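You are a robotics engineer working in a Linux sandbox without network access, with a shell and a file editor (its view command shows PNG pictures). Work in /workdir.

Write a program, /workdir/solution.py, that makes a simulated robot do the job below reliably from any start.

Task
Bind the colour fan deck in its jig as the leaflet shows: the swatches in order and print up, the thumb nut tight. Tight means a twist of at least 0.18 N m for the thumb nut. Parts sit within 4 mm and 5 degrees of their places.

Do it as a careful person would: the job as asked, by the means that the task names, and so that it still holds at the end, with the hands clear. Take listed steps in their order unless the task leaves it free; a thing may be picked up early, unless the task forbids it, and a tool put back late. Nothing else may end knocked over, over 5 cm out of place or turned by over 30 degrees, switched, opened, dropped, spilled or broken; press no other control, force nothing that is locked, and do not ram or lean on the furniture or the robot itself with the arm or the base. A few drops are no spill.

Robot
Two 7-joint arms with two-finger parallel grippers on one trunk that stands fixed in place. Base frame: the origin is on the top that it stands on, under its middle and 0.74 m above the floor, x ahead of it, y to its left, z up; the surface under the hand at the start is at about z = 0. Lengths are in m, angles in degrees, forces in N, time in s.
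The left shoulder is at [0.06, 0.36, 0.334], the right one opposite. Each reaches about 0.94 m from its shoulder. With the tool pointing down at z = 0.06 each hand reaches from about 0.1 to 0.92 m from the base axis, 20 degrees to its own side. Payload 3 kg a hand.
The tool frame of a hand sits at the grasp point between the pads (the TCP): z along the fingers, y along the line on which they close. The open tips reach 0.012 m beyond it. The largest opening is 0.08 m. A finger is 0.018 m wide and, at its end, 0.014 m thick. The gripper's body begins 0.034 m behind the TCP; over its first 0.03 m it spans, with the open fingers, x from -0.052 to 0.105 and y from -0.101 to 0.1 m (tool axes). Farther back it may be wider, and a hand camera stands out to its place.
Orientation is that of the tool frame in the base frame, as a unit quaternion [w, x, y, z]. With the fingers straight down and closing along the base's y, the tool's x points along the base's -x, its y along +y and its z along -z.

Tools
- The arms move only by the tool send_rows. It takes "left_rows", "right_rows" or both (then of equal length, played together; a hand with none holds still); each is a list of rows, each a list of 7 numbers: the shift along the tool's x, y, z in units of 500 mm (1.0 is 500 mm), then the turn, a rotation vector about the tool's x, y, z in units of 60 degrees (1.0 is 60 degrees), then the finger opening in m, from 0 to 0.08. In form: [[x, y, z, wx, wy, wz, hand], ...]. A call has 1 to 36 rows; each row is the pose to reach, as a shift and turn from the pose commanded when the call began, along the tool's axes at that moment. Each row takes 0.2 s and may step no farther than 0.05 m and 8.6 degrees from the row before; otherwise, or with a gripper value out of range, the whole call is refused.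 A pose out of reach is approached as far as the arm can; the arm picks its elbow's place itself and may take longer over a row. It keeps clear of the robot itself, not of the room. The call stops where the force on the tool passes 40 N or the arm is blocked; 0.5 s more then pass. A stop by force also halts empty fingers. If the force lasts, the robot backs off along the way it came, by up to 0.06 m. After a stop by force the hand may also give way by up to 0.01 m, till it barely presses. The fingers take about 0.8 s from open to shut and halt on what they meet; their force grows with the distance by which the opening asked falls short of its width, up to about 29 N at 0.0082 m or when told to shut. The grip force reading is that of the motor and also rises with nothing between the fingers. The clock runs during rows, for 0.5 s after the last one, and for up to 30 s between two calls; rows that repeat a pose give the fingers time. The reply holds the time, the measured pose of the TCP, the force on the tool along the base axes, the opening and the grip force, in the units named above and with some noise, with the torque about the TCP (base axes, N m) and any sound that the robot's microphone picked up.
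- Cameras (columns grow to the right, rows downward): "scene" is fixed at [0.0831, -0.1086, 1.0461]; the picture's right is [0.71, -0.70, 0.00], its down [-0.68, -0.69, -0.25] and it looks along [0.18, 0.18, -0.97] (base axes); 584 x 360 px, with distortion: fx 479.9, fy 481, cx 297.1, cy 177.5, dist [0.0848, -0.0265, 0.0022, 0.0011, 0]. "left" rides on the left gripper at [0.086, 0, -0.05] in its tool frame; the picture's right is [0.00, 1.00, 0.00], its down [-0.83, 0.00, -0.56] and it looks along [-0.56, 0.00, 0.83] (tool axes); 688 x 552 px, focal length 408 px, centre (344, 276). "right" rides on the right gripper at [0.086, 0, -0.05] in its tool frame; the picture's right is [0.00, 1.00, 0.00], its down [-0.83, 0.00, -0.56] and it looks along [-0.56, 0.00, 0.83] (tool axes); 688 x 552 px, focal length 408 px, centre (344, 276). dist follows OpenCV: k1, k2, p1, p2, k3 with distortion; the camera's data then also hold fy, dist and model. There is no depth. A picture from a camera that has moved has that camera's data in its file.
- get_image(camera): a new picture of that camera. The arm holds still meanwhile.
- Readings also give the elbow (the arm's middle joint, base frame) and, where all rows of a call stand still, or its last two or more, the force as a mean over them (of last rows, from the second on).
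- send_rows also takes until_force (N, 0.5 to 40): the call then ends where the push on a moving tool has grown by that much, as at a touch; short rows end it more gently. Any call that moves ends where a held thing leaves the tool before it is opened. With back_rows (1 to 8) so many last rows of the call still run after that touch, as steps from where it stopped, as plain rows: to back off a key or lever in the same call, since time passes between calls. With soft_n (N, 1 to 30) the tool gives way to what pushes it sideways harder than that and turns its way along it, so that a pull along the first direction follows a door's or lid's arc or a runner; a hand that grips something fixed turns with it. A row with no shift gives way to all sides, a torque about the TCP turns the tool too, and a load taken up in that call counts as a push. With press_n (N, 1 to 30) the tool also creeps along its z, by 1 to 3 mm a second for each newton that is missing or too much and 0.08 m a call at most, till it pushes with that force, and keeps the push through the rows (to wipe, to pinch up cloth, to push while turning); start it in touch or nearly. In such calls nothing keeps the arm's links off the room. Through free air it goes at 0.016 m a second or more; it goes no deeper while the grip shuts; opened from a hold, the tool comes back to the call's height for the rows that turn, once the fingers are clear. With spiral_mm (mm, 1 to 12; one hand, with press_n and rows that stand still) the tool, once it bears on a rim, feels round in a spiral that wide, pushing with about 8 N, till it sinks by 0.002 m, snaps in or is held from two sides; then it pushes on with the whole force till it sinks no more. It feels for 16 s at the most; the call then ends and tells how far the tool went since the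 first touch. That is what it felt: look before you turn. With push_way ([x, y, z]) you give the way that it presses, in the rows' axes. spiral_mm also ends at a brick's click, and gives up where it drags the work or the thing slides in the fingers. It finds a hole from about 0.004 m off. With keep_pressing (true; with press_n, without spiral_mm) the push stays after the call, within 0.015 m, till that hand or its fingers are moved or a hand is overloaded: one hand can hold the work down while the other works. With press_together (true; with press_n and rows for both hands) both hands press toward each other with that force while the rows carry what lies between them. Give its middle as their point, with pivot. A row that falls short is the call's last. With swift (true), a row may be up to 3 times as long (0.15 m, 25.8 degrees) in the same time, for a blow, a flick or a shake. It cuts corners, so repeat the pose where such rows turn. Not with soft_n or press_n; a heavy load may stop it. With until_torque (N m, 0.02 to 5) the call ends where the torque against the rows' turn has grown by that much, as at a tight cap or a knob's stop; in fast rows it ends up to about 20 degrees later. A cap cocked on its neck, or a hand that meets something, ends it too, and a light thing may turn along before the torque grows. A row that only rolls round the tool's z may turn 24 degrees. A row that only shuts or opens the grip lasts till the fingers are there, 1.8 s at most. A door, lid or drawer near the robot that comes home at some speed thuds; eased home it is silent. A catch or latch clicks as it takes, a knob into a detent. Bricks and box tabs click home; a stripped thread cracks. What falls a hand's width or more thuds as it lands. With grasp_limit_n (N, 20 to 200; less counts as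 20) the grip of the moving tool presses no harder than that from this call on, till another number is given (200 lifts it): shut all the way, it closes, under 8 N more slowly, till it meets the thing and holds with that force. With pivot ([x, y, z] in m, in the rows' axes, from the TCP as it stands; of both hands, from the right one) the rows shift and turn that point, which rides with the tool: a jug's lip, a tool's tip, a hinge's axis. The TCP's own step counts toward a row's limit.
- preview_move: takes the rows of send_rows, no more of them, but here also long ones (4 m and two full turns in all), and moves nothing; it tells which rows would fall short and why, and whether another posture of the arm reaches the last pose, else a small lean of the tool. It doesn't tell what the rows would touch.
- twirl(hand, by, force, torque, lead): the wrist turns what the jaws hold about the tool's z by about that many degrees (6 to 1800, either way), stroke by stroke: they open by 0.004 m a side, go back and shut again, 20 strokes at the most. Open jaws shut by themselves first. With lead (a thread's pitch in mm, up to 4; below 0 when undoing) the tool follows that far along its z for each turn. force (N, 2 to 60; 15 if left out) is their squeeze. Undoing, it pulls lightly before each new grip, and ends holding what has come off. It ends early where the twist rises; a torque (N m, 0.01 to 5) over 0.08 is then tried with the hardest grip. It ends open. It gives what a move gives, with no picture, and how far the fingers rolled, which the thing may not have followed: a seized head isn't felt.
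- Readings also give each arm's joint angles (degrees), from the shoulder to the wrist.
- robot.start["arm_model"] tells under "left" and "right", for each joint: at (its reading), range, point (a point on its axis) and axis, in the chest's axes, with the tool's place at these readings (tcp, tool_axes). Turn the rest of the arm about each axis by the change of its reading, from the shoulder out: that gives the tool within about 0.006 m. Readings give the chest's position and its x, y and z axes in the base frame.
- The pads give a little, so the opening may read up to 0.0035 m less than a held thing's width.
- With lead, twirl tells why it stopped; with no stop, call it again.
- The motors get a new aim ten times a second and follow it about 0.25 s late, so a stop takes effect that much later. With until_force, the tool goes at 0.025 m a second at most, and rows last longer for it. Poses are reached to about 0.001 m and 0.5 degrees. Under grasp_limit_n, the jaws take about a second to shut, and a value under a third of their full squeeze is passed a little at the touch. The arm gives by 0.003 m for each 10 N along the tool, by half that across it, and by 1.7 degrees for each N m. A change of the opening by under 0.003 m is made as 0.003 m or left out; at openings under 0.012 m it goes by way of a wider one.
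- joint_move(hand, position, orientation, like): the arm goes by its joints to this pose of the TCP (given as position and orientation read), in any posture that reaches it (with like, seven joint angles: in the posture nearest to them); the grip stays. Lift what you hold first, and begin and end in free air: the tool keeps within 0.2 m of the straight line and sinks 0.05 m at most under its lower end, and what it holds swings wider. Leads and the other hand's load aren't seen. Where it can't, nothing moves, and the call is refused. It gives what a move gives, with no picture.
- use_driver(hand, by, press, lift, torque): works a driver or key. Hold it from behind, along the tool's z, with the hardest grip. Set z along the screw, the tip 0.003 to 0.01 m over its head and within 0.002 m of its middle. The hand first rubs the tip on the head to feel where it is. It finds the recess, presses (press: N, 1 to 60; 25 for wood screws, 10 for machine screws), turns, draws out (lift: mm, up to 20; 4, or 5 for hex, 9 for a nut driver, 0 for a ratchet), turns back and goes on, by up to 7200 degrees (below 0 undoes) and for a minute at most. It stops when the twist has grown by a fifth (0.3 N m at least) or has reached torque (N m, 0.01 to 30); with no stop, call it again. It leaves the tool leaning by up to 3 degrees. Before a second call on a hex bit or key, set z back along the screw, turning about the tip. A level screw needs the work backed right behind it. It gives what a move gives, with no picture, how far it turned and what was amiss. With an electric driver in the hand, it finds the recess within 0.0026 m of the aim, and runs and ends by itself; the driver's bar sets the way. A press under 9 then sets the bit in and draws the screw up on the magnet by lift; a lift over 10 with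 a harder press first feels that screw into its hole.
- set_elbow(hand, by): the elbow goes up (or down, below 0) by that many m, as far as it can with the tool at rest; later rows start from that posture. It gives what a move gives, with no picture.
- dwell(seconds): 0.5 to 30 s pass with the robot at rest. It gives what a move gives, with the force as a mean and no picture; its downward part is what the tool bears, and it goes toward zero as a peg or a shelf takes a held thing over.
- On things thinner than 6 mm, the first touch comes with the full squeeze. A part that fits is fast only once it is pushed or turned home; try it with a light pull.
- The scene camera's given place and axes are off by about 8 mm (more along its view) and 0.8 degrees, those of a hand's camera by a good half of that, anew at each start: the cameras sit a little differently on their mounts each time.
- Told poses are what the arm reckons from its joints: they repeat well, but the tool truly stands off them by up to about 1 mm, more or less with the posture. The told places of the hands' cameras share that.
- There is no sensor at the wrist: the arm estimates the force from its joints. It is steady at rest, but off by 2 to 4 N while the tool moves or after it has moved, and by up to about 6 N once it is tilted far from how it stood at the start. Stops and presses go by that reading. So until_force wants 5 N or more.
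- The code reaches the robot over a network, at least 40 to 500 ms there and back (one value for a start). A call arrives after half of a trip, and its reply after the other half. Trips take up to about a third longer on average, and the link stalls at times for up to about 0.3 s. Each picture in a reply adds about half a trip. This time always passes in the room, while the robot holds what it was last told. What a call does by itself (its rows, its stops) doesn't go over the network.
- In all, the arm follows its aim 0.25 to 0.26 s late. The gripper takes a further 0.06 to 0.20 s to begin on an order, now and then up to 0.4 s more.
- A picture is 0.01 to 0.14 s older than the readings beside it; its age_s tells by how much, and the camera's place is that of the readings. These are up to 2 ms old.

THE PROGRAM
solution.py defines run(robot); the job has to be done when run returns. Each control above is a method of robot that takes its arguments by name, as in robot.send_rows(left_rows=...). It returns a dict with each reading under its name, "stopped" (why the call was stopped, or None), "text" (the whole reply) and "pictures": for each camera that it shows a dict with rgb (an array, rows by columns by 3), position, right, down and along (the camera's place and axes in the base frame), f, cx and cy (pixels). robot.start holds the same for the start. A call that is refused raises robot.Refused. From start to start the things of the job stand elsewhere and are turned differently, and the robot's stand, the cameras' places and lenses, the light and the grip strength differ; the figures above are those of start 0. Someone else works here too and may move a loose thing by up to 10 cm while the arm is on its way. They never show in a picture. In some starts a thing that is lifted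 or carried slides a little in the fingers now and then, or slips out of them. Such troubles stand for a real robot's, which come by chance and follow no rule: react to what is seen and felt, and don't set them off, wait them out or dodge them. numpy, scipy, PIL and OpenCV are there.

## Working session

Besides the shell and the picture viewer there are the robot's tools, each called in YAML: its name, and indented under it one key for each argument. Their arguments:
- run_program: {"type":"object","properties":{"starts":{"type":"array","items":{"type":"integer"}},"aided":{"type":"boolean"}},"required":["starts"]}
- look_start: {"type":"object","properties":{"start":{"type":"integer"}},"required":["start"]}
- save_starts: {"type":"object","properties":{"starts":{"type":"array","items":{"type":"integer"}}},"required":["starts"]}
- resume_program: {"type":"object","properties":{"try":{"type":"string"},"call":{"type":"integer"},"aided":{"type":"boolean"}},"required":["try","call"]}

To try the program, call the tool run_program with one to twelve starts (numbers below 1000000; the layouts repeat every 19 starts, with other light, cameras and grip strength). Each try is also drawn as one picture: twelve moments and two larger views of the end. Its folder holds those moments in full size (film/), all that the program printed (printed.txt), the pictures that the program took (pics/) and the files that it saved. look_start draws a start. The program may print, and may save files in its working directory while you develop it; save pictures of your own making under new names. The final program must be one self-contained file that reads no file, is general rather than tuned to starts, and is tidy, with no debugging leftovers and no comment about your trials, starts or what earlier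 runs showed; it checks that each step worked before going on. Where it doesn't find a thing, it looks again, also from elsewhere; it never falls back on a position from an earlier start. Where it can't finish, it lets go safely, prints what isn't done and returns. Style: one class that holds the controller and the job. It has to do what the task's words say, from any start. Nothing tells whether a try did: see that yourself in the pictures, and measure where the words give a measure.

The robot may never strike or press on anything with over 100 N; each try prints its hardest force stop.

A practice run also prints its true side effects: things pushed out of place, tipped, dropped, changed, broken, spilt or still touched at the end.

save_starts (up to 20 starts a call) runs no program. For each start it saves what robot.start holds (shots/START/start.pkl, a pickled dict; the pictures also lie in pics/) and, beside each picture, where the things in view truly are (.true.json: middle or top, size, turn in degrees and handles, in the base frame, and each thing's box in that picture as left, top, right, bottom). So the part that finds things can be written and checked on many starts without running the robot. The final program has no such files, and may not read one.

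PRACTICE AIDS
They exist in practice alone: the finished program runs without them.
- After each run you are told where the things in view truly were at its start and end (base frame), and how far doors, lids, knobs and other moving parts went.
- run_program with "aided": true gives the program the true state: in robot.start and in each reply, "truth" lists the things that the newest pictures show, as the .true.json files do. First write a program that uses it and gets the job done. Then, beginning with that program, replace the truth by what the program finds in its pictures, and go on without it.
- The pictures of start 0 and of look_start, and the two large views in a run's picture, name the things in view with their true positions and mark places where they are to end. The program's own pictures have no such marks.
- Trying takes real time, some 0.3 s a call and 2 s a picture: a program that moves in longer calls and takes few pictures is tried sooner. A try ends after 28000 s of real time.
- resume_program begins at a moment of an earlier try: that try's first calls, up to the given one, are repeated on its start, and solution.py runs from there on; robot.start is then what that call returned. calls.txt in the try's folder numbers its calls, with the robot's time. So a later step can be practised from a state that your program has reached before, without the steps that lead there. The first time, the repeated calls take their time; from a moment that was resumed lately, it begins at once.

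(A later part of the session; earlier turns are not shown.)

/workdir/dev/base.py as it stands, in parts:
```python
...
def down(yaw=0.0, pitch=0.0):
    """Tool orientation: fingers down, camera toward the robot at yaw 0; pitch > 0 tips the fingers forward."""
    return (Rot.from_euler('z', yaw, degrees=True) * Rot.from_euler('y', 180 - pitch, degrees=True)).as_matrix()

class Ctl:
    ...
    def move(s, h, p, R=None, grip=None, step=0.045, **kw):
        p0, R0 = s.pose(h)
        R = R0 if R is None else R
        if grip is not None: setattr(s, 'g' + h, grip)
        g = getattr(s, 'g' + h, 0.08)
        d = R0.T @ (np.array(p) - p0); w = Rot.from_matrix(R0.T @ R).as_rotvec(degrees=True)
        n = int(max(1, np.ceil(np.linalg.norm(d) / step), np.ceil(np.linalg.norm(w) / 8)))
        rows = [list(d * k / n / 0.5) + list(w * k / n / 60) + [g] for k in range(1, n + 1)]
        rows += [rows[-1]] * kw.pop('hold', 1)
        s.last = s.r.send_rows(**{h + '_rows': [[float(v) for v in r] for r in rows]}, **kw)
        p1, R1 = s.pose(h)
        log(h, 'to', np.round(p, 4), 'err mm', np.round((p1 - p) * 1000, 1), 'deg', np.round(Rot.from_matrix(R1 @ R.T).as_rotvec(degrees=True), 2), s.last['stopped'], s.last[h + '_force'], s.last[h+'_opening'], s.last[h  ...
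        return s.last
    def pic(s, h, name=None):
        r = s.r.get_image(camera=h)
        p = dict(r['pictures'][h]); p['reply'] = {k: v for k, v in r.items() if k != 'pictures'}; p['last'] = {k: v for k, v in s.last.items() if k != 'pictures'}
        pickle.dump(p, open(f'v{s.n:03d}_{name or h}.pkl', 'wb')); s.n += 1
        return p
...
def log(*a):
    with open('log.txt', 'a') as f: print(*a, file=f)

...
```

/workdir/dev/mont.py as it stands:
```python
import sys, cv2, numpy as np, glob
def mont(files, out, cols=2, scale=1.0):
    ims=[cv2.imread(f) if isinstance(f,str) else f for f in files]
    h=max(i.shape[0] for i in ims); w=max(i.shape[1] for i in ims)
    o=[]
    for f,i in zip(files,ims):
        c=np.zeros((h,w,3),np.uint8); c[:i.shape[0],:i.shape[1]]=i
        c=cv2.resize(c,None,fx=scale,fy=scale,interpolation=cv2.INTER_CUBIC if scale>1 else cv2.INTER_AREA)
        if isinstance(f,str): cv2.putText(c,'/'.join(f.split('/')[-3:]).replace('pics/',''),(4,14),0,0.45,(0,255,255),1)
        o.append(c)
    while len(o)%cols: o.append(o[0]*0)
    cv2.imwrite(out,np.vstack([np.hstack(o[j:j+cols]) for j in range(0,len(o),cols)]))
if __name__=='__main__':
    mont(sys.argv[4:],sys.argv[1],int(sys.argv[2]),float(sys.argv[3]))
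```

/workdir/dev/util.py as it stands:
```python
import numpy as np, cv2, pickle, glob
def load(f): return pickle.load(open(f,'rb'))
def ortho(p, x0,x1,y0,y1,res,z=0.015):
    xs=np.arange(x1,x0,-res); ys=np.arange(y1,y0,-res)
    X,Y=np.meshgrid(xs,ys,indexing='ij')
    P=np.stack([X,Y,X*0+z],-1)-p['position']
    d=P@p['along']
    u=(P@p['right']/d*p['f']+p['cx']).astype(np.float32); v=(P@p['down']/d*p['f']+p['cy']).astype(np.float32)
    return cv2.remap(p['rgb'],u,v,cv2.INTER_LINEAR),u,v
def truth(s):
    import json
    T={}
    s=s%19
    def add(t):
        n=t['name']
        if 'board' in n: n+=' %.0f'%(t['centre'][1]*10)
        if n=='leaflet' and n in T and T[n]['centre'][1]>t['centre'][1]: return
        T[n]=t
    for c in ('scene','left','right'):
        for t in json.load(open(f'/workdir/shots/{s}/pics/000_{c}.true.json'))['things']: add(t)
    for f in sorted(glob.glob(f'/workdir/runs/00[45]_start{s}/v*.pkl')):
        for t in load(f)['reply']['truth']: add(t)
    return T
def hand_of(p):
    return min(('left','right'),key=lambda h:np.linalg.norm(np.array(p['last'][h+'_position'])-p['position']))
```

```bash
cd /workdir; tail -n +4 $(ls -d runs/* | tail -1)/log.txt | cut -c1-520
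```

```text
left to [ 0.35 -0.03  0.2 ] err mm [-0.9  0.2  0.5] deg [0. 0. 0.] None [-0.7, 0.7, 1.8] 0.0799 [20.2, 1.1, 33.2, 139.1, -0.9, 40.0, 54.1] 9.3
[0.3494, -0.0295, 0.2005] [0.0, 0.0, 1.0, 0.0] [-1.0, 0.3, 1.8] 10.4
[0.3493, -0.0295, 0.2005] [0.0, 0.0, 1.0, 0.0] [-1.1, 0.5, 1.8] 11.4
[0.3494, -0.0295, 0.2005] [0.0, 0.0, 1.0, 0.0] [-1.0, 0.5, 1.6] 12.5
[0.3493, -0.0295, 0.2005] [0.0, 0.0, 1.0, 0.0] [-1.0, 0.5, 1.7] 13.5
{'stopped': None, 'text': "left hand would fall short: row 2, 3 (row 2: the arm would meet the robot's body; short by 0.298 m and 72.0 degrees; no clear posture reaches the last pose from here)", 'left hand would fall short': "row 2, 3 (row 2: the arm would meet the robot's body; short by 0.298 m and 72.0 degrees; no clear posture reaches the last pose from here)", 'truth': [{'name': 'back cover', 'centre': [0.391, 0.036, 0.044], 'size': [0.04, 0.125, 0.061], 'yaw': -124.0, 'tilt': 8, 'foot_top_z': [0.007, 0.08]}, 
mast 180 0 left hand would fall short: row 2, 3 (row 2: the arm would meet the robot's body; short by 0.298 m and 72.0 degrees; no clear posture reaches the last pose from here)
mast 180 -20 left hand would fall short: row 2, 3 (row 2: the arm would meet the robot's body; short by 0.291 m and 73.0 degrees; no clear posture reaches the last pose from here)
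yellow5 0 0 left hand would fall short: row 3 (row 3: the arm would meet the robot's body; short by 0.021 m and 0.0 degrees; no clear posture reaches the last pose from here; it does with the tool turned by [-11.0, 11.0, 0.0] degrees about the base axes)
yellow5 0 -20 every row is in reach
blue1 0 0 left hand would fall short: row 2, 3 (row 2: the arm would meet the other arm; short by 0.022 m and 0.0 degrees; no clear posture reaches the last pose from here)
blue1 0 -20 left hand would fall short: row 3 (row 3: the arm would meet the robot's body; short by 0.05 m and 0.0 degrees; no clear posture reaches the last pose from here; it does with the tool turned by [-20.0, 21.0, 7.0] degrees about the base axes)
blue10 0 0 left hand would fall short: row 2, 3 (row 2: the arm would meet the other arm; short by 0.011 m and 0.0 degrees; no clear posture reaches the last pose from here; it does with the tool turned by [-21.0, 21.0, 0.0] degrees about the base axes)
blue10 0 -20 left hand would fall short: row 3 (row 3: the arm would meet the robot's body; short by 0.05 m and 0.0 degrees; no clear posture reaches the last pose from here; it does with the tool turned by [-10.0, 11.0, 4.0] degrees about the base axes)
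blue3 0 0 every row is in reach
blue3 0 -20 every row is in reach
red1 179 0 left hand would fall short: row 2, 3 (row 2: the arm would meet the robot's body; short by 0.252 m and 89.0 degrees; another posture of the arm reaches the last pose)
red1 179 -20 left hand would fall short: row 2, 3 (row 2: the arm would meet the robot's body; short by 0.252 m and 92.0 degrees; no clear posture reaches the last pose from here; it does with the tool turned by [-20.0, 22.0, -7.0] degrees about the base axes)
red1 -179 0 left hand would fall short: row 2, 3 (row 2: the arm would meet the other arm; short by 0.031 m and 11.0 degrees; another posture of the arm reaches the last pose)
red1 -179 -20 left hand would fall short: row 2, 3 (row 2: the arm would meet the other arm; short by 0.092 m and 33.0 degrees; no clear posture reaches the last pose from here; it does with the tool turned by [-20.0, 21.0, -7.0] degrees about the base axes)
nut7 -90 0 left hand would fall short: row 2, 3 (row 2: the arm would meet the other arm; short by 0.019 m and 3.0 degrees; no clear posture reaches the last pose from here)
nut7 -90 -20 left hand would fall short: row 2, 3 (row 2: the arm would meet the other arm; short by 0.042 m and 8.0 degrees; no clear posture reaches the last pose from here)
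nut7 -135 0 left hand would fall short: row 2, 3 (row 2: the arm would meet the other arm; short by 0.019 m and 5.0 degrees; no clear posture reaches the last pose from here; it does with the tool turned by [-30.0, 0.0, 0.0] degrees about the base axes)
nut7 -135 -20 left hand would fall short: row 2, 3 (row 2: the arm would meet the other arm; short by 0.074 m and 21.0 degrees; no clear posture reaches the last pose from here)
pink15 0 0 left hand would fall short: row 2, 3 (row 2: joint 4 at its end (1 is at the shoulder); short by 0.083 m and 0.0 degrees; another posture of the arm reaches the last pose)
pink15 0 -20 left hand would fall short: row 2, 3 (row 2: joint 4 at its end (1 is at the shoulder); short by 0.021 m and 2.0 degrees; another posture of the arm reaches the last pose)
jig2 0 0 left hand would fall short: row 2 (row 2: the arm would meet the robot's body; short by 0.011 m and 0.0 degrees; another posture of the arm reaches the last pose)
jig2 0 -20 every row is in reach
nut2 0 0 left hand would fall short: row 2, 3 (row 2: the arm would meet the robot's body; short by 0.079 m and 0.0 degrees; another posture of the arm reaches the last pose)
nut2 0 -20 every row is in reach
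nut2 90 0 left hand would fall short: row 2, 3 (row 2: the arm would meet the robot's body; short by 0.079 m and 17.0 degrees; another posture of the arm reaches the last pose)
nut2 90 -20 left hand would fall short: row 2, 3 (row 2: the arm would meet the robot's body; short by 0.082 m and 18.0 degrees; another posture of the arm reaches the last pose)
nut2 179 0 left hand would fall short: row 2, 3 (row 2: joint 4 at its end (1 is at the shoulder); short by 0.079 m and 32.0 degrees; another posture of the arm reaches the last pose)
nut2 179 -20 left hand would fall short: row 2, 3 (row 2: the arm would meet the robot's body; short by 0.134 m and 57.0 degrees; another posture of the arm reaches the last pose)
teal2 -164 0 left hand would fall short: row 2, 3 (row 2: joint 4, 7 at its end (1 is at the shoulder); short by 0.158 m and 38.0 degrees; another posture of the arm reaches the last pose)
teal2 -164 -20 left hand would fall short: row 2, 3 (row 2: the arm would meet the robot's body; short by 0.303 m and 70.0 degrees; another posture of the arm reaches the last pose)
teal2 170 0 every row is in reach
teal2 170 -20 left hand would fall short: row 2, 3 (row 2: the arm would meet the robot's body; short by 0.293 m and 71.0 degrees; another posture of the arm reaches the last pose)
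```

```bash
cd /workdir; cat > dev/vis.py <<'EOF'
import numpy as np, cv2
from types import SimpleNamespace as NS
from scipy.spatial.transform import Rotation as Rot
from scipy.optimize import least_squares
from scipy import ndimage as ndi

def frame(p=(0, 0, 0), yaw=0.0, pitch=0.0, roll=0.0):
    T = np.eye(4); T[:3, :3] = Rot.from_euler('ZYX', [yaw, pitch, roll], degrees=True).as_matrix(); T[:3, 3] = p
    return T
def nudge(v):
    T = np.eye(4); T[:3, :3] = cv2.Rodrigues(np.radians(np.asarray(v[3:6], float)))[0]; T[:3, 3] = np.asarray(v[:3]) / 1000
    return T
def apply(T, P): return np.asarray(P) @ T[:3, :3].T + T[:3, 3]
inv = np.linalg.inv
def mkview(p):
    T = np.eye(4); R = np.stack([p['right'], p['down'], p['along']], 1); u, _, vt = np.linalg.svd(R)
    T[:3, :3] = u @ vt; T[:3, 3] = p['position']
    return NS(told=T, rgb=p['rgb'].astype(np.float32), f=p['f'], c=np.array([p['cx'], p['cy']]))
def proj(v, T, P, f=None):
    Q = apply(T, P); return Q[:, :2] / Q[:, 2:] * (f or v.f) + v.c
def box_outline(eye, x0, x1, y0, y1, z0, z1, step=0.003, trim=0.003):
    P, Tn, O = [], [], []
    for a, b, o in (((x0, y0), (x1, y0), (0, -1)), ((x0, y1), (x1, y1), (0, 1)), ((x0, y0), (x0, y1), (-1, 0)), ((x1, y0), (x1, y1), (1, 0))):
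        a, b = np.array(a), np.array(b); L = np.linalg.norm(b - a); t = (b - a) / L
        z = z0 if (eye[:2] - a) @ o > 0 else z1
        for s in np.linspace(trim, L - trim, max(3, int(L / step))):
            P.append([*(a + t * s), z]); Tn.append([*t, 0]); O.append([*o, 0])
    return np.array(P), np.array(Tn), np.array(O, float)
def edges(v, T, P, Tn, O, reach, colour, shade):
    px = proj(v, T, P); t = proj(v, T, P + 1e-4 * Tn) - px; t /= np.linalg.norm(t, axis=1, keepdims=True)
    n = np.c_[t[:, 1], -t[:, 0]]; n *= np.sign(((proj(v, T, P + 1e-4 * O) - px) * n).sum(1))[:, None]
    s = np.arange(-reach - 4, reach + 4.1, 0.5)
    prof = 0
    for k in (-2, -1, 0, 1, 2):
        g = (px[:, None] + n[:, None] * s[None, :, None] + k * t[:, None]).astype(np.float32)
        prof = prof + cv2.remap(v.rgb, g, None, cv2.INTER_LINEAR, borderMode=cv2.BORDER_REPLICATE) / 5
    c = np.array(colour, float); u = c / np.linalg.norm(c); d = prof - c
    d = np.linalg.norm(d - shade * (d @ u)[..., None] * u, axis=2)
    gr = ndi.gaussian_filter1d(d, 2, axis=1, order=1) * 2
    pk = (gr >= np.roll(gr, 1, 1)) & (gr > np.roll(gr, -1, 1)) & (abs(s) <= reach)
    sc = pk * gr / (1 + (np.roll(d, 7, 1) / 20) ** 2)
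    i = np.clip(sc.argmax(1), 1, len(s) - 2); r = np.arange(len(P))
    a, b, cc = gr[r, i - 1], gr[r, i], gr[r, i + 1]
    off = s[i] + 0.25 * (a - cc) / np.minimum(a - 2 * b + cc, -1e-6)
    ok = (sc[r, i] > 1.5) & (px > 6).all(1) & (px[:, 0] < 681) & (px[:, 1] < 405)
    return ok, px + n * off[:, None], n
EOF
python3 - <<'EOF'
import sys; sys.path.insert(0,'dev')
from util import *; from vis import *
T=pickle.load(open('dev/truth.pkl','rb'))[0]
fs=sorted(glob.glob('runs/003_start0/v*.pkl'))[4:10]+sorted(glob.glob('runs/004_start0/v*.pkl'))[1:3]
V=[mkview(load(f)) for f in fs]
names=[n for n in T if 'swatch' in n]
poses=[frame([*T[n]['centre'][:2],0.018],T[n]['yaw']+90) for n in names]
for mode in (0,1):
  x=np.zeros(11+3*len(names))
  def pose(x,j): return frame((0,0,x[7]/1000))@poses[j]@nudge([x[11+3*j],x[12+3*j],0,0,0,x[13+3*j]])
  for reach in (12,6,3,3):
    obs=[]
    for i,v in enumerate(V):
        for j in range(len(names)):
            C=inv(v.told@nudge(x))@pose(x,j)
            g=proj(v,C,[[a,b,0] for a in np.linspace(-.058,.058,30) for b in (-.015,-.008,0,.008,.015)])
            g=g[(g>3).all(1)&(g[:,0]<684)&(g[:,1]<405)]
            if len(g)<20: continue
            col=np.median(v.rgb[g[:,1].astype(int),g[:,0].astype(int)],0)
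            P,Tn,O=box_outline(inv(C)[:3,3],-.0625,.0625,-.02,.02,-.004,0)
            ok,q,n=edges(v,C,P,Tn,O,reach,col,0.85)
            obs.append((i,j,P[ok],q[ok],n[ok]))
    def parts(x): return [((proj(V[i],inv(V[i].told@nudge(x))@pose(x,j),P,407.6+x[6])+x[9:11]-q)*n).sum(1)+x[8] for i,j,P,q,n in obs]
    def res(x): return np.concatenate(parts(x)+[x[[6,9,10]]*(100 if mode==0 else 0.001)])
    x=least_squares(res,x,loss='soft_l1',f_scale=0.5).x
  print('fix',x[:6].round(2),'df,dz,bias,dc',x[6:11].round(2))
  r=parts(x); print([round(float(np.median(abs(np.concatenate([a for a,o in zip(r,obs) if o[0]==i]+[[0]])))),2) for i in range(len(V))])
  if mode==0: print(x[11:].reshape(-1,3).round(1).tolist()); np.save('dev/fix0r.npy',x[:6])
EOF
```

```text
fix [ 1.08 -0.54 -1.66 -0.02 -0.18  0.04] df,dz,bias,dc [-0.    1.22 -0.11 -0.    0.  ]
[0.38, 0.33, 0.0, 0.38, 0.31, 0.25, 0.11, 0.24]
[[1.6, -0.9, -0.1], [0.3, -0.5, 0.1], [-1.2, 0.4, -0.1], [0.4, -1.5, 0.2], [0.7, -0.8, -0.0], [1.3, -0.7, 0.1], [-0.2, 0.9, 0.1], [0.6, 1.1, 0.7]]
fix [ 0.64 -0.27 -1.36 -0.05 -0.19  0.08] df,dz,bias,dc [-0.85  1.54 -0.12 -0.27  0.37]
[0.41, 0.59, 0.0, 0.36, 0.46, 0.26, 0.15, 0.21]
```

```bash
cd /workdir; python3 - <<'EOF'
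import sys; sys.path.insert(0,'dev')
from util import *; from vis import *
fs=sorted(glob.glob('runs/003_start0/v*.pkl'))[4:8]
V=[mkview(load(f)) for f in fs]; fix=nudge(np.load('dev/fix0r.npy'))
off=[(0,0),(963,0),(0,773),(963,773)]
def tri(name,*pts):
    o=[(i,(np.array(p)-off[i]+0.5)/1.4-0.5) for i,p in enumerate(pts) if p]
    r=least_squares(lambda X:np.concatenate([proj(V[i],inv(V[i].told@fix),[X])[0]-q for i,q in o]),[0.33,0,0.02])
    print(name,((r.x-[0.333,-0.03,0.0012])*1000).round(1),abs(r.fun).max().round(1))
tri('screw nr',(407,223),(1342,212),(683,1101),(1641,1073))
tri('screw nl',(553,223),(1547,212),(652,1235))
tri('screw fr',(405,581),None,(241,1102),(1213,1072))
tri('screw fl',(551,581),None,(280,1235))
tri('label nr',(428,206),(1369,186),(698,1122))
tri('label fl',(533,228),(1517,218),(652,1218))
tri('base nr',(388,204),(1313,182),(709,1075),(1672,1055))
tri('base fr',(387,598),None,(214,1076),(1182,1054))
tri('plinth nr',(441,252),(1393,267),(636,1151),(1592,1115))
tri('plinth nl',(517,252),(1494,267))
tri('plinth fr',(440,552),(1405,540),(286,1152),(1264,1113))
tri('short r',(417,282),(1362,322),(608,1143),(1564,1128))
tri('short l',(543,282),(1525,323),(591,1254),(1542,1181))
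tri('short n',(480,232),(1443,262),None,(1602,1157))
tri('short f',(478,574),(1443,566),(270,1205),(1255,1156))
tri('long r',(398,545),(1369,615),(289,1222),(1285,1228))
tri('long l',(559,547),(1515,617),(320,1340),(1319,1268))
tri('post tip',(764,460),None,(423,1483),(1403,1323))
tri('post foot',(717,444),(1697,470),(430,1362),(1403,1224))
tri('cover c1',(695,389),(1689,414),(481,1344))
tri('cover c2',(780,444),(1768,471),None)
from mont import mont
def crop(f,x,y,r,k): 
    im=load(f)['rgb'][y-r:y+r,x-r:x+r,::-1]; return cv2.resize(im,None,fx=k,fy=k,interpolation=cv2.INTER_CUBIC)
F=sorted(glob.glob('runs/003_start0/v*.pkl'))
mont([crop(F[10],140,470,75,3),crop(F[8],140,470,75,3),crop(F[8],341,285,45,5),crop(F[10],344,290,45,5)],'/tmp/a.png',4)
EOF
```

```text
screw nr [-73.2 -31.7   9.4] 1.4
screw nl [-73.2  30.4   8.6] 1.2
screw fr [ 79.1 -31.8   9.2] 0.9
screw fl [78.7 30.   9.3] 0.8
label nr [-80.7 -22.9   8.7] 1.5
label fl [-71.4  21.6   8.6] 1.1
base nr [-81.4 -40.    7.3] 1.3
base fr [ 87.  -40.1   7.1] 0.6
plinth nr [-58.4 -16.3  17.2] 1.9
plinth nl [-58.9  14.4  16. ] 0.4
plinth fr [ 64.1 -17.   17.7] 1.6
short r [-45.1 -25.6  27.5] 1.5
short l [-44.8  24.1  26.4] 0.8
short n [-64.6  -0.9  26.9] 0.7
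short f [70.3 -1.  27.1] 1.5
long r [ 47.8 -26.2  65.5] 2.0
long l [48.3 24.9 64.6] 2.4
post tip [18.2 86.9 77.5] 3.6
post foot [19.8 94.7 21.4] 1.5
cover c1 [-3.  87.6 17.2] 1.6
cover c2 [ 19.5 120.5  21.3] 0.1
```

View /tmp/a.png

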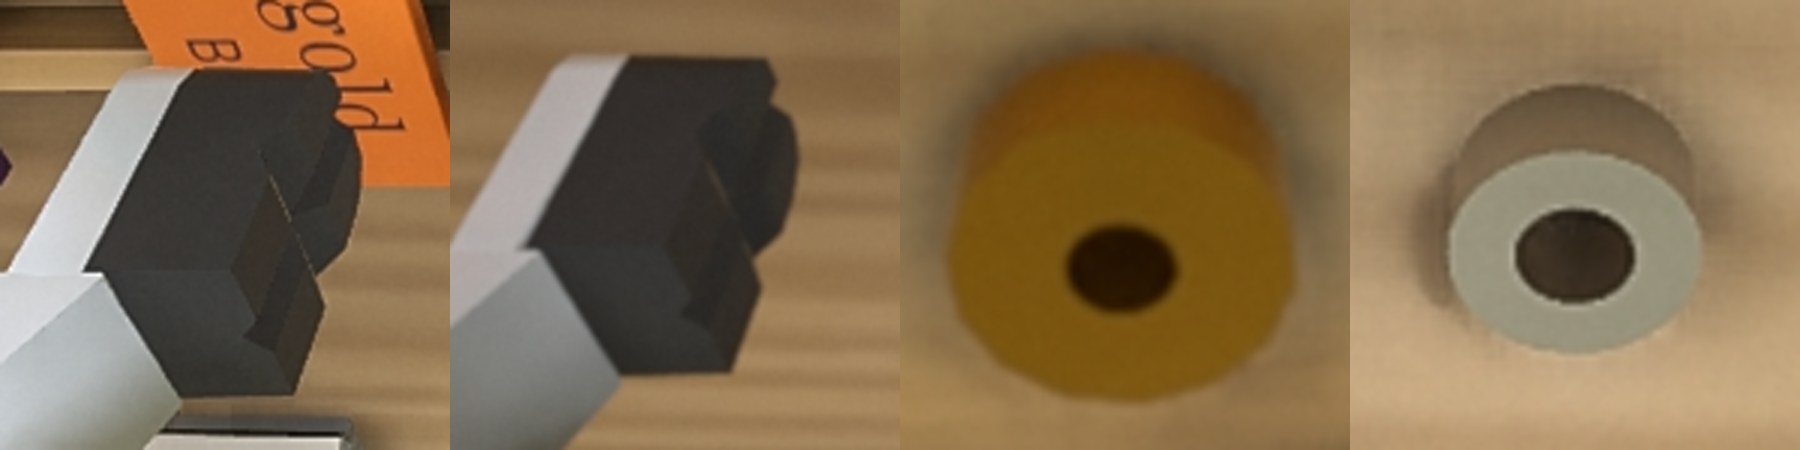

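```bash
cd /workdir; cat >> dev/base.py <<'EOF'

def settle(c, h, p, R, n=2):
    for k in range(n):
        c.move(h, p, R, hold=2)
def state(c, name):
    log(name, [t for t in c.last['truth'] if t['name'] == name])
EOF
cat dev/base.py > solution.py; cat >> solution.py <<'EOF'

def run(robot):
    c = Ctl(robot); h = 'right'
    c.move('left', [0.45, 0.36, 0.38]); c.move('left', [0.25, 0.75, 0.38])
    c.move(h, [0.42, -0.1, 0.33])
    tip = np.array([0.3512, 0.0569, 0.0787]); foot = np.array([0.3528, 0.0647, 0.0226])
    z = (tip - foot) / np.linalg.norm(tip - foot); x = np.array([np.cos(np.radians(-34)), np.sin(np.radians(-34)), 0]); x[2] = -x @ z / z[2]; x /= np.linalg.norm(x)
    Rc = np.stack([x, np.cross(z, x), z], 1); G = down(90)
    R = Rc @ G
    c.move(h, tip + z * 0.04, R, 0.03); settle(c, h, tip + z * 0.04, R); c.pic(h)
    c.move(h, tip - z * 0.01, R, step=0.01)
    c.move(h, tip - z * 0.01, R, 0.0, hold=4); log(c.last['text']); c.pic(h)
    c.move(h, tip + [0, 0, 0.07], R, step=0.02); c.pic(h)
    post = np.array([0.336 - 0.0475, -0.031, 0.08])
    c.move(h, post + [0, 0, 0.055], G); settle(c, h, post + [0, 0, 0.05], G); c.pic(h); state(c, 'back cover')
    c.move(h, post + [0, 0, -0.014], G, step=0.005, until_force=6); log(c.last['text']); c.pic(h); state(c, 'back cover')
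    p, _ = c.pose(h); c.move(h, p, None, 0.052, hold=3); state(c, 'back cover')
    c.move(h, post + [0, 0, 0.04], G)
    c.move(h, post + [0.03, 0, 0.03], down()); settle(c, h, post + [0.03, 0, 0.02], down(), 3); c.pic(h)
    settle(c, h, post + [0.07, 0, 0.02], down(), 3); c.pic(h)
    s = np.array([0.363 - 0.015, 0.155, 0.026]); R = down(1)
    c.move(h, s + [0, 0, 0.08], R); c.move(h, s + [0, 0, 0.02], R); settle(c, h, s + [0, 0, 0.02], R, 1); c.move(h, s, R, step=0.005); c.pic(h)
    c.move(h, s, R, 0.0, hold=4); c.pic(h)
    c.move(h, s + [0, 0, 0.08], R, step=0.02); c.pic(h); state(c, 'purple swatch')
    c.move(h, post + [0.065, 0, 0.025], down()); settle(c, h, post + [0.065, 0, 0.018], down()); c.pic(h)
    settle(c, h, post + [0.0325, 0, 0.018], down(), 3); c.pic(h); state(c, 'purple swatch')
EOF
cat > dev/show.sh <<'EOF'
#!/bin/bash
# show.sh cols scale [from] [count]: montage of newest run's hand pictures
d=$(ls -d /workdir/runs/* | tail -1)
f=($(ls $d/pics/*.png | grep -v 000_ | sort)); python3 /workdir/dev/mont.py /tmp/a.png $1 $2 ${f[@]:${3:-0}:${4:-99}}
EOF
chmod +x dev/show.sh
```

```text
(no output)
```

run_program:
  starts: [0]
  aided: true

```text
start 0: the program ran to its end; ended at 53 s after 46 calls; force stops 0; side effects: fan purple is still touched; picture: runs/007_start0/film.png
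truly, at the start (base frame, m): back cover middle [0.391, 0.036, 0.044], turned -124.0 degrees; purple swatch middle [0.363, 0.155, 0.016], turned -89.0 degrees; blue swatch middle [0.297, -0.227, 0.016], turned -84.0 degrees; teal swatch middle [0.202, 0.227, 0.016], turned 91.0 degrees; green swatch middle [0.456, -0.209, 0.016], turned -84.0 degrees; yellow swatch middle [0.205, 0.077, 0.016], turned -89.0 degrees; orange swatch middle [0.362, 0.23, 0.016], turned -89.0 degrees; red swatch middle [0.305, -0.301, 0.016], turned 96.0 degrees; pink swatch middle [0.203, 0.152, 0.016], turned -89.0 degrees; front cover middle [0.448, -0.135, 0.016], turned -84.0 degrees; spacer collar middle [0.332, 0.31, 0.005], turned -29.0 degrees; thumb nut middle [0.464, -0.284, 0.012], turned 96.0 degrees; leaflet middle [0.638, -0.011, 0.133], turned -91.0 degrees; ribbed drying board middle [0.283, 0.153, 0.007], turned -89.0 degrees; ribbed drying board middle [0.376, -0.218, 0.007], turned -84.0 degrees
truly, at the end (base frame, m): back cover middle [0.335, -0.031, 0.049], turned -90.0 degrees; purple swatch middle [0.337, -0.031, 0.088], turned -91.0 degrees; blue swatch middle [0.297, -0.227, 0.016], turned -84.0 degrees; teal swatch middle [0.202, 0.227, 0.016], turned 91.0 degrees; green swatch middle [0.456, -0.209, 0.016], turned -84.0 degrees; yellow swatch middle [0.205, 0.077, 0.016], turned -89.0 degrees; orange swatch middle [0.362, 0.23, 0.016], turned -89.0 degrees; red swatch middle [0.305, -0.301, 0.016], turned 96.0 degrees; pink swatch middle [0.203, 0.152, 0.016], turned -89.0 degrees; front cover middle [0.448, -0.135, 0.016], turned -84.0 degrees; spacer collar middle [0.332, 0.31, 0.005], turned -29.0 degrees; ribbed drying board middle [0.283, 0.153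, 0.007], turned -89.0 degrees; ribbed drying board middle [0.376, -0.218, 0.007], turned -84.0 degrees; leaflet middle [0.638, -0.011, 0.133], turned -91.0 degrees
```

```bash
cd /workdir; grep -v -E '^(left_|chest|clock|right_(joint|elbow|ori|pos))' $(ls -d runs/* | tail -1)/log.txt | sed -E 's/\[[-0-9., ]{35,}\]//; s/.size.: [^]]*\]//; s/.box.*//; s/^right to//' | cut -c1-200; dev/show.sh 4 0.65
```

```text
left to [0.45 0.36 0.38] err mm [-0.1  0.5  0. ] deg [ 0.   -0.11  0.  ] None [0.8, 0.3, -1.4] 0.0799  1.6
left to [0.25 0.75 0.38] err mm [-0.5 -0.5  0.4] deg [-0.11  0.11 -0.  ] None [-0.1, -0.5, -0.2] 0.0799  4.3
 [ 0.42 -0.1   0.33] err mm [-0.3 -0.5  0. ] deg [0. 0. 0.] None [-0.3, -0.4, -0.1] 0.0799  6.1
 [0.3501 0.0514 0.1183] err mm [ 0.   0.6 -0.2] deg [-0.02 -0.03 -0.1 ] None [-0.6, -0.1, -0.4] 0.0295  8.4
 [0.3501 0.0514 0.1183] err mm [-0.1 -0.6  0.7] deg [ 0.13 -0.11  0.31] None [-0.4, 0.4, 0.1] 0.0295  9.6
 [0.3501 0.0514 0.1183] err mm [ 0.  -0.5 -0.5] deg [ 0.14 -0.07 -0.2 ] None [-0.3, 0.0, 0.4] 0.0295  10.7
 [0.3515 0.0583 0.0688] err mm [-0.1  0.1  0.2] deg [-0.29  0.23 -0.24] None [0.0, 1.4, 1.3] 0.0295  12.6
 [0.3515 0.0583 0.0688] err mm [-0.3  0.1  0.1] deg [ 0.13 -0.1   0.15] None [0.7, 1.5, 0.9] 0.0076  14.1
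right_force: [0.7, 1.5, 0.9]
right_mean force: [0.66, 1.47, 0.98]
right_wrist_torque: [-0.19, 0.01, 0.11]
right_opening: 0.0076
right_grip_force: 28.8
right joints allow a turn about the tool's z of: [170.0, -250.0]
 [0.3512 0.0569 0.1487] err mm [ 0.2 -0.2  0. ] deg [-0.13  0.15  0.17] None [1.2, -0.2, -1.0] 0.0076  15.8
 [ 0.2885 -0.031   0.135 ] err mm [-0.  -0.5 -0.2] deg [ 0.08 -0.08 -0.08] None [0.7, 0.4, -1.4] 0.0076  17.6
 [ 0.2885 -0.031   0.13  ] err mm [0.1 0.7 0. ] deg [ 0.08 -0.08 -0.16] None [-0.7, 0.1, -0.6] 0.0076  18.7
 [ 0.2885 -0.031   0.13  ] err mm [ 0.1  0.7 -0.1] deg [ 0.08 -0.08  0.32] None [-0.6, -0.2, -0.8] 0.0076  19.9
back cover [{'name': 'back cover', 'centre': [0.336, -0.029, 0.107], , 'yaw': -89.0, 'tilt': 0, 'foot_top_z': [0.076, 0.137]}]
 [ 0.2885 -0.031   0.066 ] err mm [-0.5  0.   5.4] deg [-0.16  0.   -0.16] stopped in row 14 (right hand): the force on the tool changed by as much as was asked; the commanded pose now lies on the row
right_force: [0.1, 0.4, 0.9]
right_wrist_torque: [-0.1, -0.03, 0.12]
right_opening: 0.0076
right_grip_force: 28.9
right joints allow a turn about the tool's z of: [200.0, -220.0]
stopped in row 14 (right hand): the force on the tool changed by as much as was asked; the commanded pose now lies on the row's line, as far along as the tool got
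back cover [{'name': 'back cover', 'centre': [0.335, -0.031, 0.049], , 'yaw': -90.0, 'tilt': 0, 'foot_top_z': [0.018, 0.079]}]
 [ 0.288  -0.031   0.0714] err mm [ 0.  -0.1  0. ] deg [0. 0. 0.] None [0.5, 0.3, 0.2] 0.0524  25.1
back cover [{'name': 'back cover', 'centre': [0.335, -0.031, 0.049], , 'yaw': -90.0, 'tilt': 0, 'foot_top_z': [0.018, 0.079]}]
 [ 0.2885 -0.031   0.12  ] err mm [-0.2 -0.4  0.1] deg [-0.    0.   -0.16] None [-0.3, 0.0, 0.2] 0.0524  26.3
 [ 0.3185 -0.031   0.11  ] err mm [ 0.2  0.2 -0.4] deg [-0.   -0.23  0.34] None [-1.6, -0.2, 0.4] 0.0524  29.4
 [ 0.3185 -0.031   0.1   ] err mm [ 0.  -0.2 -0.1] deg [ 0.23  0.11 -0.11] None [0.2, 0.1, 0.1] 0.0524  30.6
 [ 0.3185 -0.031   0.1   ] err mm [ 0.4  0.3 -0.1] deg [-0.11  0.11 -0.23] None [0.4, -0.2, 0.6] 0.0524  31.7
 [ 0.3185 -0.031   0.1   ] err mm [-0.3  0.8 -0.2] deg [-0.11  0.11  0.34] None [0.3, -0.2, -0.2] 0.0524  32.9
 [ 0.3585 -0.031   0.1   ] err mm [ 0.2 -1.2  0.7] deg [ 0.23 -0.23 -0.11] None [-0.7, 1.0, 1.1] 0.0524  34.1
 [ 0.3585 -0.031   0.1   ] err mm [-0.   0.2  0.7] deg [-0.11  0.11 -0.11] None [-0.8, 0.3, 1.4] 0.0524  35.3
 [ 0.3585 -0.031   0.1   ] err mm [ 0.2  0.2 -0.3] deg [-0.11  0.11 -0.11] None [-1.6, -0.2, 1.5] 0.0524  36.4
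 [0.348 0.155 0.106] err mm [-1.1  0.5  0.2] deg [0.11 0.   0.15] None [-0.8, 0.4, 1.0] 0.0524  38.3
 [0.348 0.155 0.046] err mm [ 0.  -0.6 -0.5] deg [0.11 0.   0.15] None [0.7, -0.3, 1.0] 0.0524  39.4
 [0.348 0.155 0.046] err mm [-0.1 -0.6 -0.4] deg [0.11 0.   0.15] None [0.6, -0.3, 0.9] 0.0524  40.6
 [0.348 0.155 0.026] err mm [0.1 0.6 0.4] deg [-0.23 -0.23 -0.2 ] None [1.2, -1.0, 1.1] 0.0524  42.1
 [0.348 0.155 0.026] err mm [0.5 0.  0.6] deg [ 0.11  0.12 -0.2 ] None [1.1, 0.0, 1.5] 0.0389  43.8
 [0.348 0.155 0.106] err mm [-0.1 -0.1 -0.2] deg [-0.11 -0.    0.15] None [0.1, 0.2, -0.2] 0.0389  45.4
purple swatch [{'name': 'purple swatch', 'centre': [0.363, 0.155, 0.095], , 'yaw': -89.0, 'tilt': 0, 'foot_top_z': [0.093, 0.098]}]
 [ 0.3535 -0.031   0.105 ] err mm [-0.9  0.  -0.2] deg [-0.11  0.34  0.23] None [1.1, 0.4, -0.5] 0.0389  47.2
 [ 0.3535 -0.031   0.098 ] err mm [ 0.2  0.6 -0.1] deg [ 0.   -0.46 -0.34] None [0.7, 0.4, 1.3] 0.0389  48.4
 [ 0.3535 -0.031   0.098 ] err mm [ 0.7  0.  -0.2] deg [0.34 0.   0.23] None [0.8, 0.5, 0.6] 0.0389  49.5
 [ 0.321 -0.031  0.098] err mm [-0.5 -0.5  0.7] deg [-0.23  0.   -0.  ] None [-0.5, 0.1, -0.6] 0.0389  50.8
 [ 0.321 -0.031  0.098] err mm [ 0.5  0.2 -0.5] deg [-0.23  0.    0.11] None [-0.5, 0.5, 0.4] 0.0389  51.9
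 [ 0.321 -0.031  0.098] err mm [ 0.4  0.3 -0.1] deg [ 0.23  0.34 -0.34] None [-0.5, 0.5, 0.0] 0.0389  53.1
purple swatch [{'name': 'purple swatch', 'centre': [0.337, -0.031, 0.088], , 'yaw': -91.0, 'tilt': 1, 'foot_top_z': [0.085, 0.09]}]
```

View /tmp/a.png

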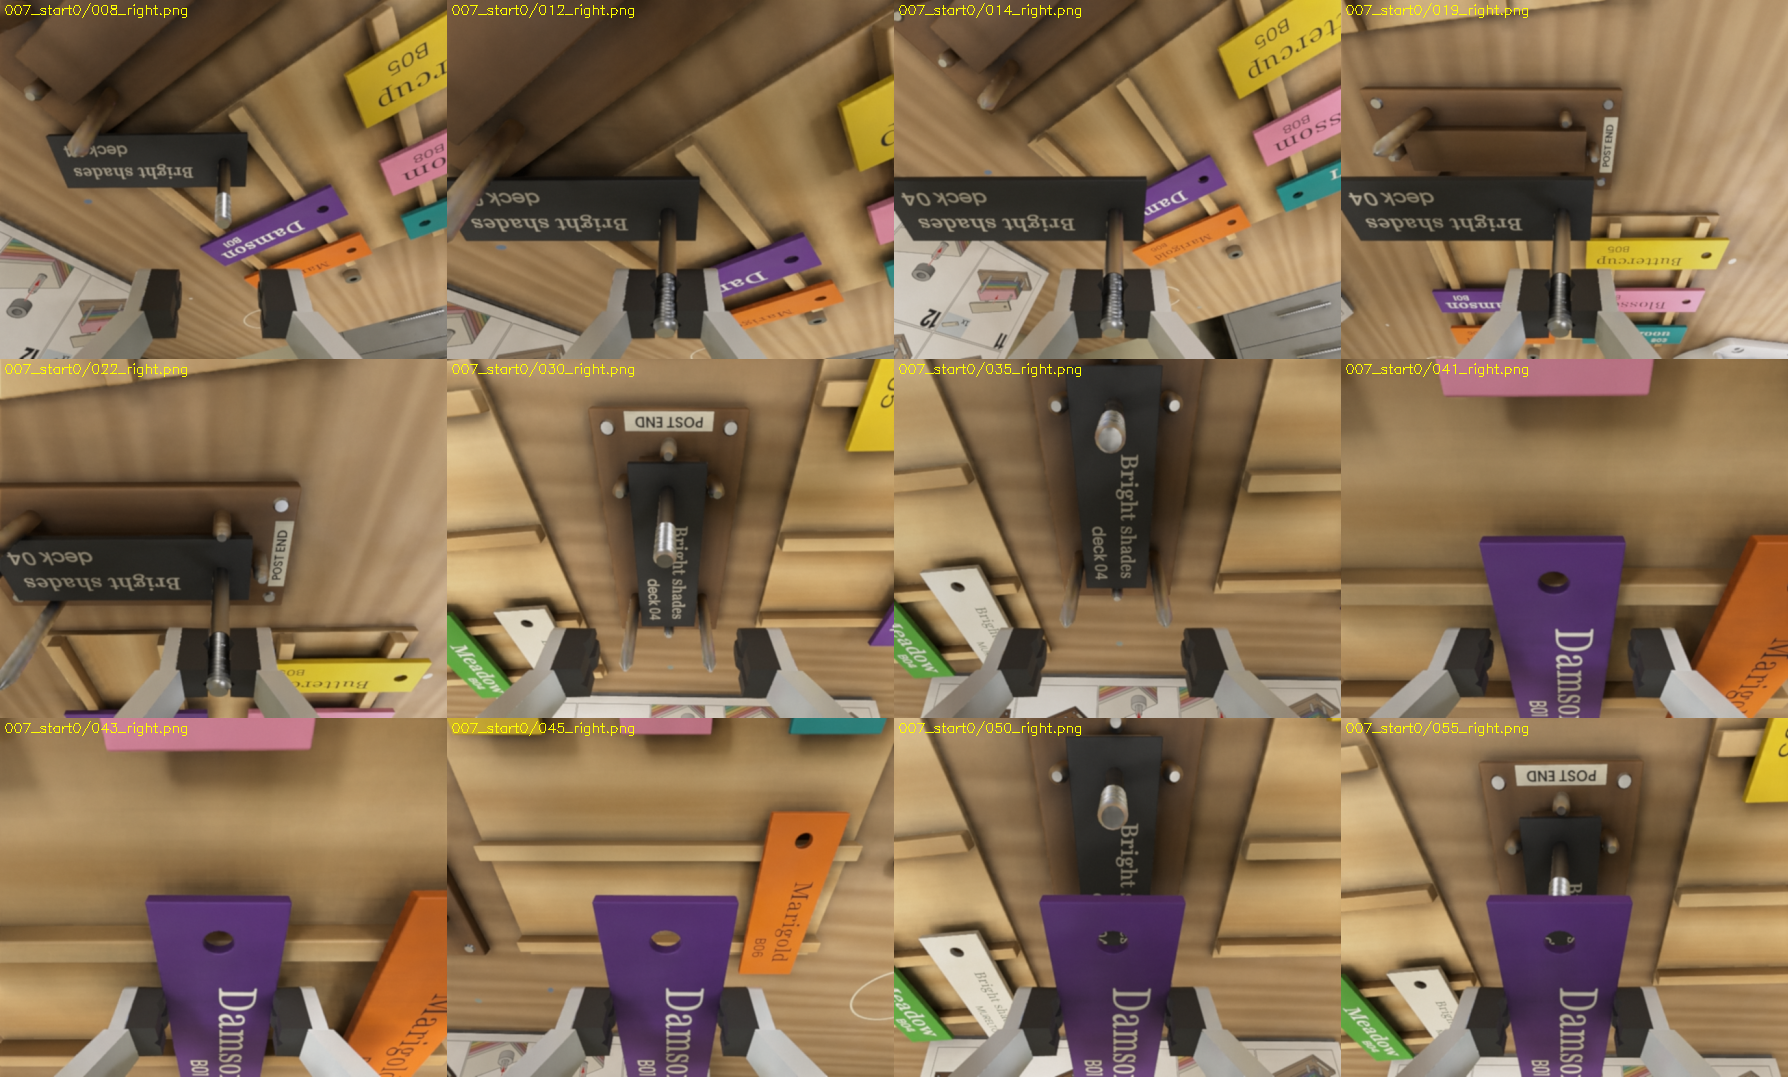

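```bash
cd /workdir; tail -2 runs/007_start0/calls.txt; python3 - <<'EOF'
s=open('dev/base.py').read()
s=s.replace("s.n = 0\n","s.n = 0; s.cmd = {h: s.pose(h) for h in ('left', 'right')}\n",1)
s=s.replace("        p0, R0 = s.pose(h)\n        R = R0 if","        p0, R0 = s.cmd[h]\n        R = R0 if",1)
s=s.replace("        p1, R1 = s.pose(h)\n","""        p1, R1 = s.pose(h)
        s.cmd[h] = (np.array(p, float), R)
        if s.last['stopped']:
            u = np.array(p) - p0; u /= max(np.linalg.norm(u), 1e-9); s.cmd[h] = (p0 + u * ((p1 - p0) @ u), R)
""",1)
s=s.replace("    def pic(s","""    def jmove(s, h, p, R, like=None):
        x, y, z, w = Rot.from_matrix(R).as_quat()
        s.last = s.r.joint_move(hand=h, position=[float(v) for v in p], orientation=[float(v) for v in (w, x, y, z)], like=like or s.last[h + '_joint angles'])
        s.cmd[h] = (np.array(p, float), R); log('jmove', np.round((s.pose(h)[0] - p) * 1000, 1), s.last['stopped'], s.last['clock'])
    def pic(s""",1)
open('dev/base.py','w').write(s)
EOF
cat > dev/log.sh <<'EOF'
#!/bin/bash
grep -v -E '^(left_|chest|clock|right_(joint|elbow|ori|pos|mean))' $(ls -d /workdir/runs/* | tail -1)/log.txt | sed -E 's/\[[-0-9., ]{35,}\]//; s/.size.: [^]]*\]//; s/.box.*//; s/^right to//; s/the force on the tool changed by.*tool got/FORCE/; s/\[\{.name.: [^,]*,//' | cut -c1-${1:-200}
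EOF
chmod +x dev/log.sh
cat dev/base.py > solution.py; cat >> solution.py <<'EOF'

def run(robot):
    c = Ctl(robot); h = 'right'; c.gright = 0.0
    P = np.array([0.3192, -0.031, 0.096]); R = down(0.3)
    c.jmove(h, P + [0, 0, 0.01], R)
    c.move(h, P, R, hold=0)
    for k in range(2): c.move(h, P, R, hold=1)
    for d in [(0, 0), (0, 0.0013), (0.0013, 0), (-0.0013, 0), (0, -0.002), (0.0022, 0), (0, 0.003)]:
        Q = P + [*d, 0]
        c.move(h, Q, R, hold=3)
        c.move(h, Q - [0, 0, 0.016], R, step=0.001, until_force=8); state(c, 'purple swatch'); state(c, 'back cover')
        c.move(h, Q, R, step=0.004)
    c.pic(h)
EOF
```

```text
45 53.1 s send_rows
46 53.1 s get_image
```

resume_program:
  try: "runs/007_start0"
  call: 46
  aided: true

```text
start 0: the program ran to its end; ended at 102 s after 26 calls; force stops 0; side effects: fan purple is still touched; picture: runs/008_start0/film.png
truly, at the start (base frame, m): back cover middle [0.391, 0.036, 0.044], turned -124.0 degrees; purple swatch middle [0.363, 0.155, 0.016], turned -89.0 degrees; blue swatch middle [0.297, -0.227, 0.016], turned -84.0 degrees; teal swatch middle [0.202, 0.227, 0.016], turned 91.0 degrees; green swatch middle [0.456, -0.209, 0.016], turned -84.0 degrees; yellow swatch middle [0.205, 0.077, 0.016], turned -89.0 degrees; orange swatch middle [0.362, 0.23, 0.016], turned -89.0 degrees; red swatch middle [0.305, -0.301, 0.016], turned 96.0 degrees; pink swatch middle [0.203, 0.152, 0.016], turned -89.0 degrees; front cover middle [0.448, -0.135, 0.016], turned -84.0 degrees; spacer collar middle [0.332, 0.31, 0.005], turned -29.0 degrees; thumb nut middle [0.464, -0.284, 0.012], turned 96.0 degrees; leaflet middle [0.638, -0.011, 0.133], turned -91.0 degrees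; ribbed drying board middle [0.283, 0.153, 0.007], turned -89.0 degrees; ribbed drying board middle [0.376, -0.218, 0.007], turned -84.0 degrees
truly, at the end (base frame, m): back cover middle [0.334, -0.031, 0.049], turned -90.0 degrees; purple swatch middle [0.335, -0.028, 0.084], turned -90.0 degrees; blue swatch middle [0.297, -0.227, 0.016], turned -84.0 degrees; teal swatch middle [0.202, 0.227, 0.016], turned 91.0 degrees; green swatch middle [0.456, -0.209, 0.016], turned -84.0 degrees; yellow swatch middle [0.205, 0.077, 0.016], turned -89.0 degrees; orange swatch middle [0.362, 0.23, 0.016], turned -89.0 degrees; red swatch middle [0.305, -0.301, 0.016], turned 96.0 degrees; pink swatch middle [0.203, 0.152, 0.016], turned -89.0 degrees; front cover middle [0.448, -0.135, 0.016], turned -84.0 degrees; spacer collar middle [0.332, 0.31, 0.005], turned -29.0 degrees; ribbed drying board middle [0.283, 0.153, 0.007], turned -89.0 degrees; ribbed drying board middle [0.376, -0.218, 0.007], turned -84.0 degrees; leaflet middle [0.638, -0.011, 0.133], turned -91.0 degrees
```

```bash
cd /workdir; dev/log.sh | sed -E "s/'(centre|foot_top_z)': //g; s/None//; s/err mm//"
```

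```text
jmove [0.4 0.4 0.1]  54.0
 [ 0.3192 -0.031   0.096 ]  [0.3 0.  0.1] deg [-0.    0.    0.16]  [0.7, -0.5, 1.2] 0.0389  54.7
 [ 0.3192 -0.031   0.096 ]  [0.2 0.  0.2] deg [-0.    0.    0.16]  [0.6, -0.6, 1.1] 0.0389  55.6
 [ 0.3192 -0.031   0.096 ]  [0.1 0.  0.2] deg [-0.    0.    0.16]  [0.5, -0.6, 1.2] 0.0389  56.6
 [ 0.3192 -0.031   0.096 ]  [0.2 0.  0.2] deg [-0.    0.    0.16]  [0.7, -0.4, 1.2] 0.0389  58.0
 [ 0.3192 -0.031   0.08  ]  [-0.3  0.   0.1] deg [-0.    0.    0.16]  [0.6, 0.5, 1.5] 0.0389  61.9
purple swatch  [0.335, -0.031, 0.07], , 'yaw': -90.0, 'tilt': 0, [0.067, 0.072]}]
back cover  [0.335, -0.031, 0.049], , 'yaw': -90.0, 'tilt': 0, [0.018, 0.079]}]
 [ 0.3192 -0.031   0.096 ]  [-0.2 -0.8  0. ] deg [-0.    0.    0.16]  [-0.3, 0.6, 0.1] 0.0389  63.5
 [ 0.3192 -0.0297  0.096 ]  [ 0.  -0.5 -0.2] deg [-0.    0.    0.16]  [0.7, 0.1, 0.0] 0.0389  64.8
 [ 0.3192 -0.0297  0.08  ]  [-0.1 -0.1  0.3] deg [-0.    0.    0.16]  [0.0, 0.1, 1.3] 0.0389  68.8
purple swatch  [0.335, -0.03, 0.07], , 'yaw': -90.0, 'tilt': 0, [0.068, 0.072]}]
back cover  [0.335, -0.03, 0.049], , 'yaw': -90.0, 'tilt': 0, [0.018, 0.079]}]
 [ 0.3192 -0.0297  0.096 ]  [ 0.1 -0.6  0.2] deg [-0.    0.    0.16]  [-1.9, -0.4, -0.2] 0.0389  70.3
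 [ 0.3205 -0.031   0.096 ]  [-0.1 -0.2 -0.1] deg [-0.    0.    0.16]  [-2.4, 0.0, 0.1] 0.0389  71.7
 [ 0.3205 -0.031   0.08  ]  [-0.2 -0.1  0.4] deg [-0.    0.    0.16]  [0.8, -0.4, -0.9] 0.0389  75.6
purple swatch  [0.336, -0.031, 0.07], , 'yaw': -90.0, 'tilt': 0, [0.068, 0.072]}]
back cover  [0.335, -0.03, 0.049], , 'yaw': -90.0, 'tilt': 0, [0.018, 0.079]}]
 [ 0.3205 -0.031   0.096 ]  [ 0.1 -0.3 -0.1] deg [-0.    0.    0.16]  [-1.4, -0.3, 0.7] 0.0389  77.2
 [ 0.3179 -0.031   0.096 ]  [ 0.4 -0.2 -0.4] deg [-0.    0.    0.16]  [-0.3, 0.1, 0.9] 0.0389  78.5
 [ 0.3179 -0.031   0.08  ]  [-0.2  0.1  0.2] deg [-0.    0.11  0.16]  [0.1, -0.1, 0.9] 0.0389  82.5
purple swatch  [0.334, -0.031, 0.069], , 'yaw': -90.0, 'tilt': 2, [0.066, 0.073]}]
back cover  [0.334, -0.031, 0.049], , 'yaw': -90.0, 'tilt': 0, [0.018, 0.079]}]
 [ 0.3179 -0.031   0.096 ]  [ 0.  -0.4  0.2] deg [-0.    0.    0.16]  [-0.1, 0.9, -0.8] 0.0389  84.0
 [ 0.3192 -0.033   0.096 ]  [0.3 0.1 0.2] deg [-0.    0.    0.16]  [-0.1, 1.2, -0.8] 0.0389  85.3
 [ 0.3192 -0.033   0.08  ]  [0.7 0.3 6.2] deg [-0.    0.34  0.16] stopped in row 13 (right hand): FORCE [0.7, -0.4, 0.0] 0.0389  88.6
purple swatch  [0.335, -0.032, 0.075], , 'yaw': -89.0, 'tilt': 8, [0.064, 0.085]}]
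back cover  [0.334, -0.031, 0.049], , 'yaw': -90.0, 'tilt': 0, [0.018, 0.079]}]
 [ 0.3192 -0.033   0.096 ]  [-0.4  0.  -0.2] deg [-0.    0.34  0.16]  [0.1, 0.9, 0.4] 0.0389  89.9
 [ 0.3214 -0.031   0.096 ]  [-0.1  0.   0.5] deg [-0.    0.34  0.16]  [0.0, -0.4, -0.2] 0.0389  91.3
 [ 0.3214 -0.031   0.08  ]  [0.2 0.  5.2] deg [-0.    0.46  0.04] stopped in row 15 (right hand): FORCE [0.6, 0.5, 0.0] 0.0389  94.8
purple swatch  [0.337, -0.031, 0.073], , 'yaw': -90.0, 'tilt': 10, [0.061, 0.086]}]
back cover  [0.334, -0.031, 0.049], , 'yaw': -90.0, 'tilt': 0, [0.018, 0.079]}]
 [ 0.3214 -0.031   0.096 ]  [ 0.1 -0.2 -0.3] deg [ 0.   -0.23  0.04]  [-0.3, -0.2, 0.7] 0.0389  96.2
 [ 0.3192 -0.028   0.096 ]  [-0.2  0.4 -0.5] deg [ 0.   -0.23  0.04]  [0.3, 0.0, 0.7] 0.0389  97.5
 [ 0.3192 -0.028   0.08  ]  [-0.1  0.4  5.9] deg [ 0.   -0.23  0.04] stopped in row 14 (right hand): FORCE [-0.3, -1.0, 0.6] 0.0389  100.9
purple swatch  [0.335, -0.027, 0.074], , 'yaw': -90.0, 'tilt': 9, [0.062, 0.086]}]
back cover  [0.334, -0.031, 0.049], , 'yaw': -90.0, 'tilt': 0, [0.018, 0.079]}]
 [ 0.3192 -0.028   0.096 ]  [0. 0. 0.] deg [ 0.   -0.23  0.04]  [0.6, 0.2, -0.3] 0.0389  102.3
```

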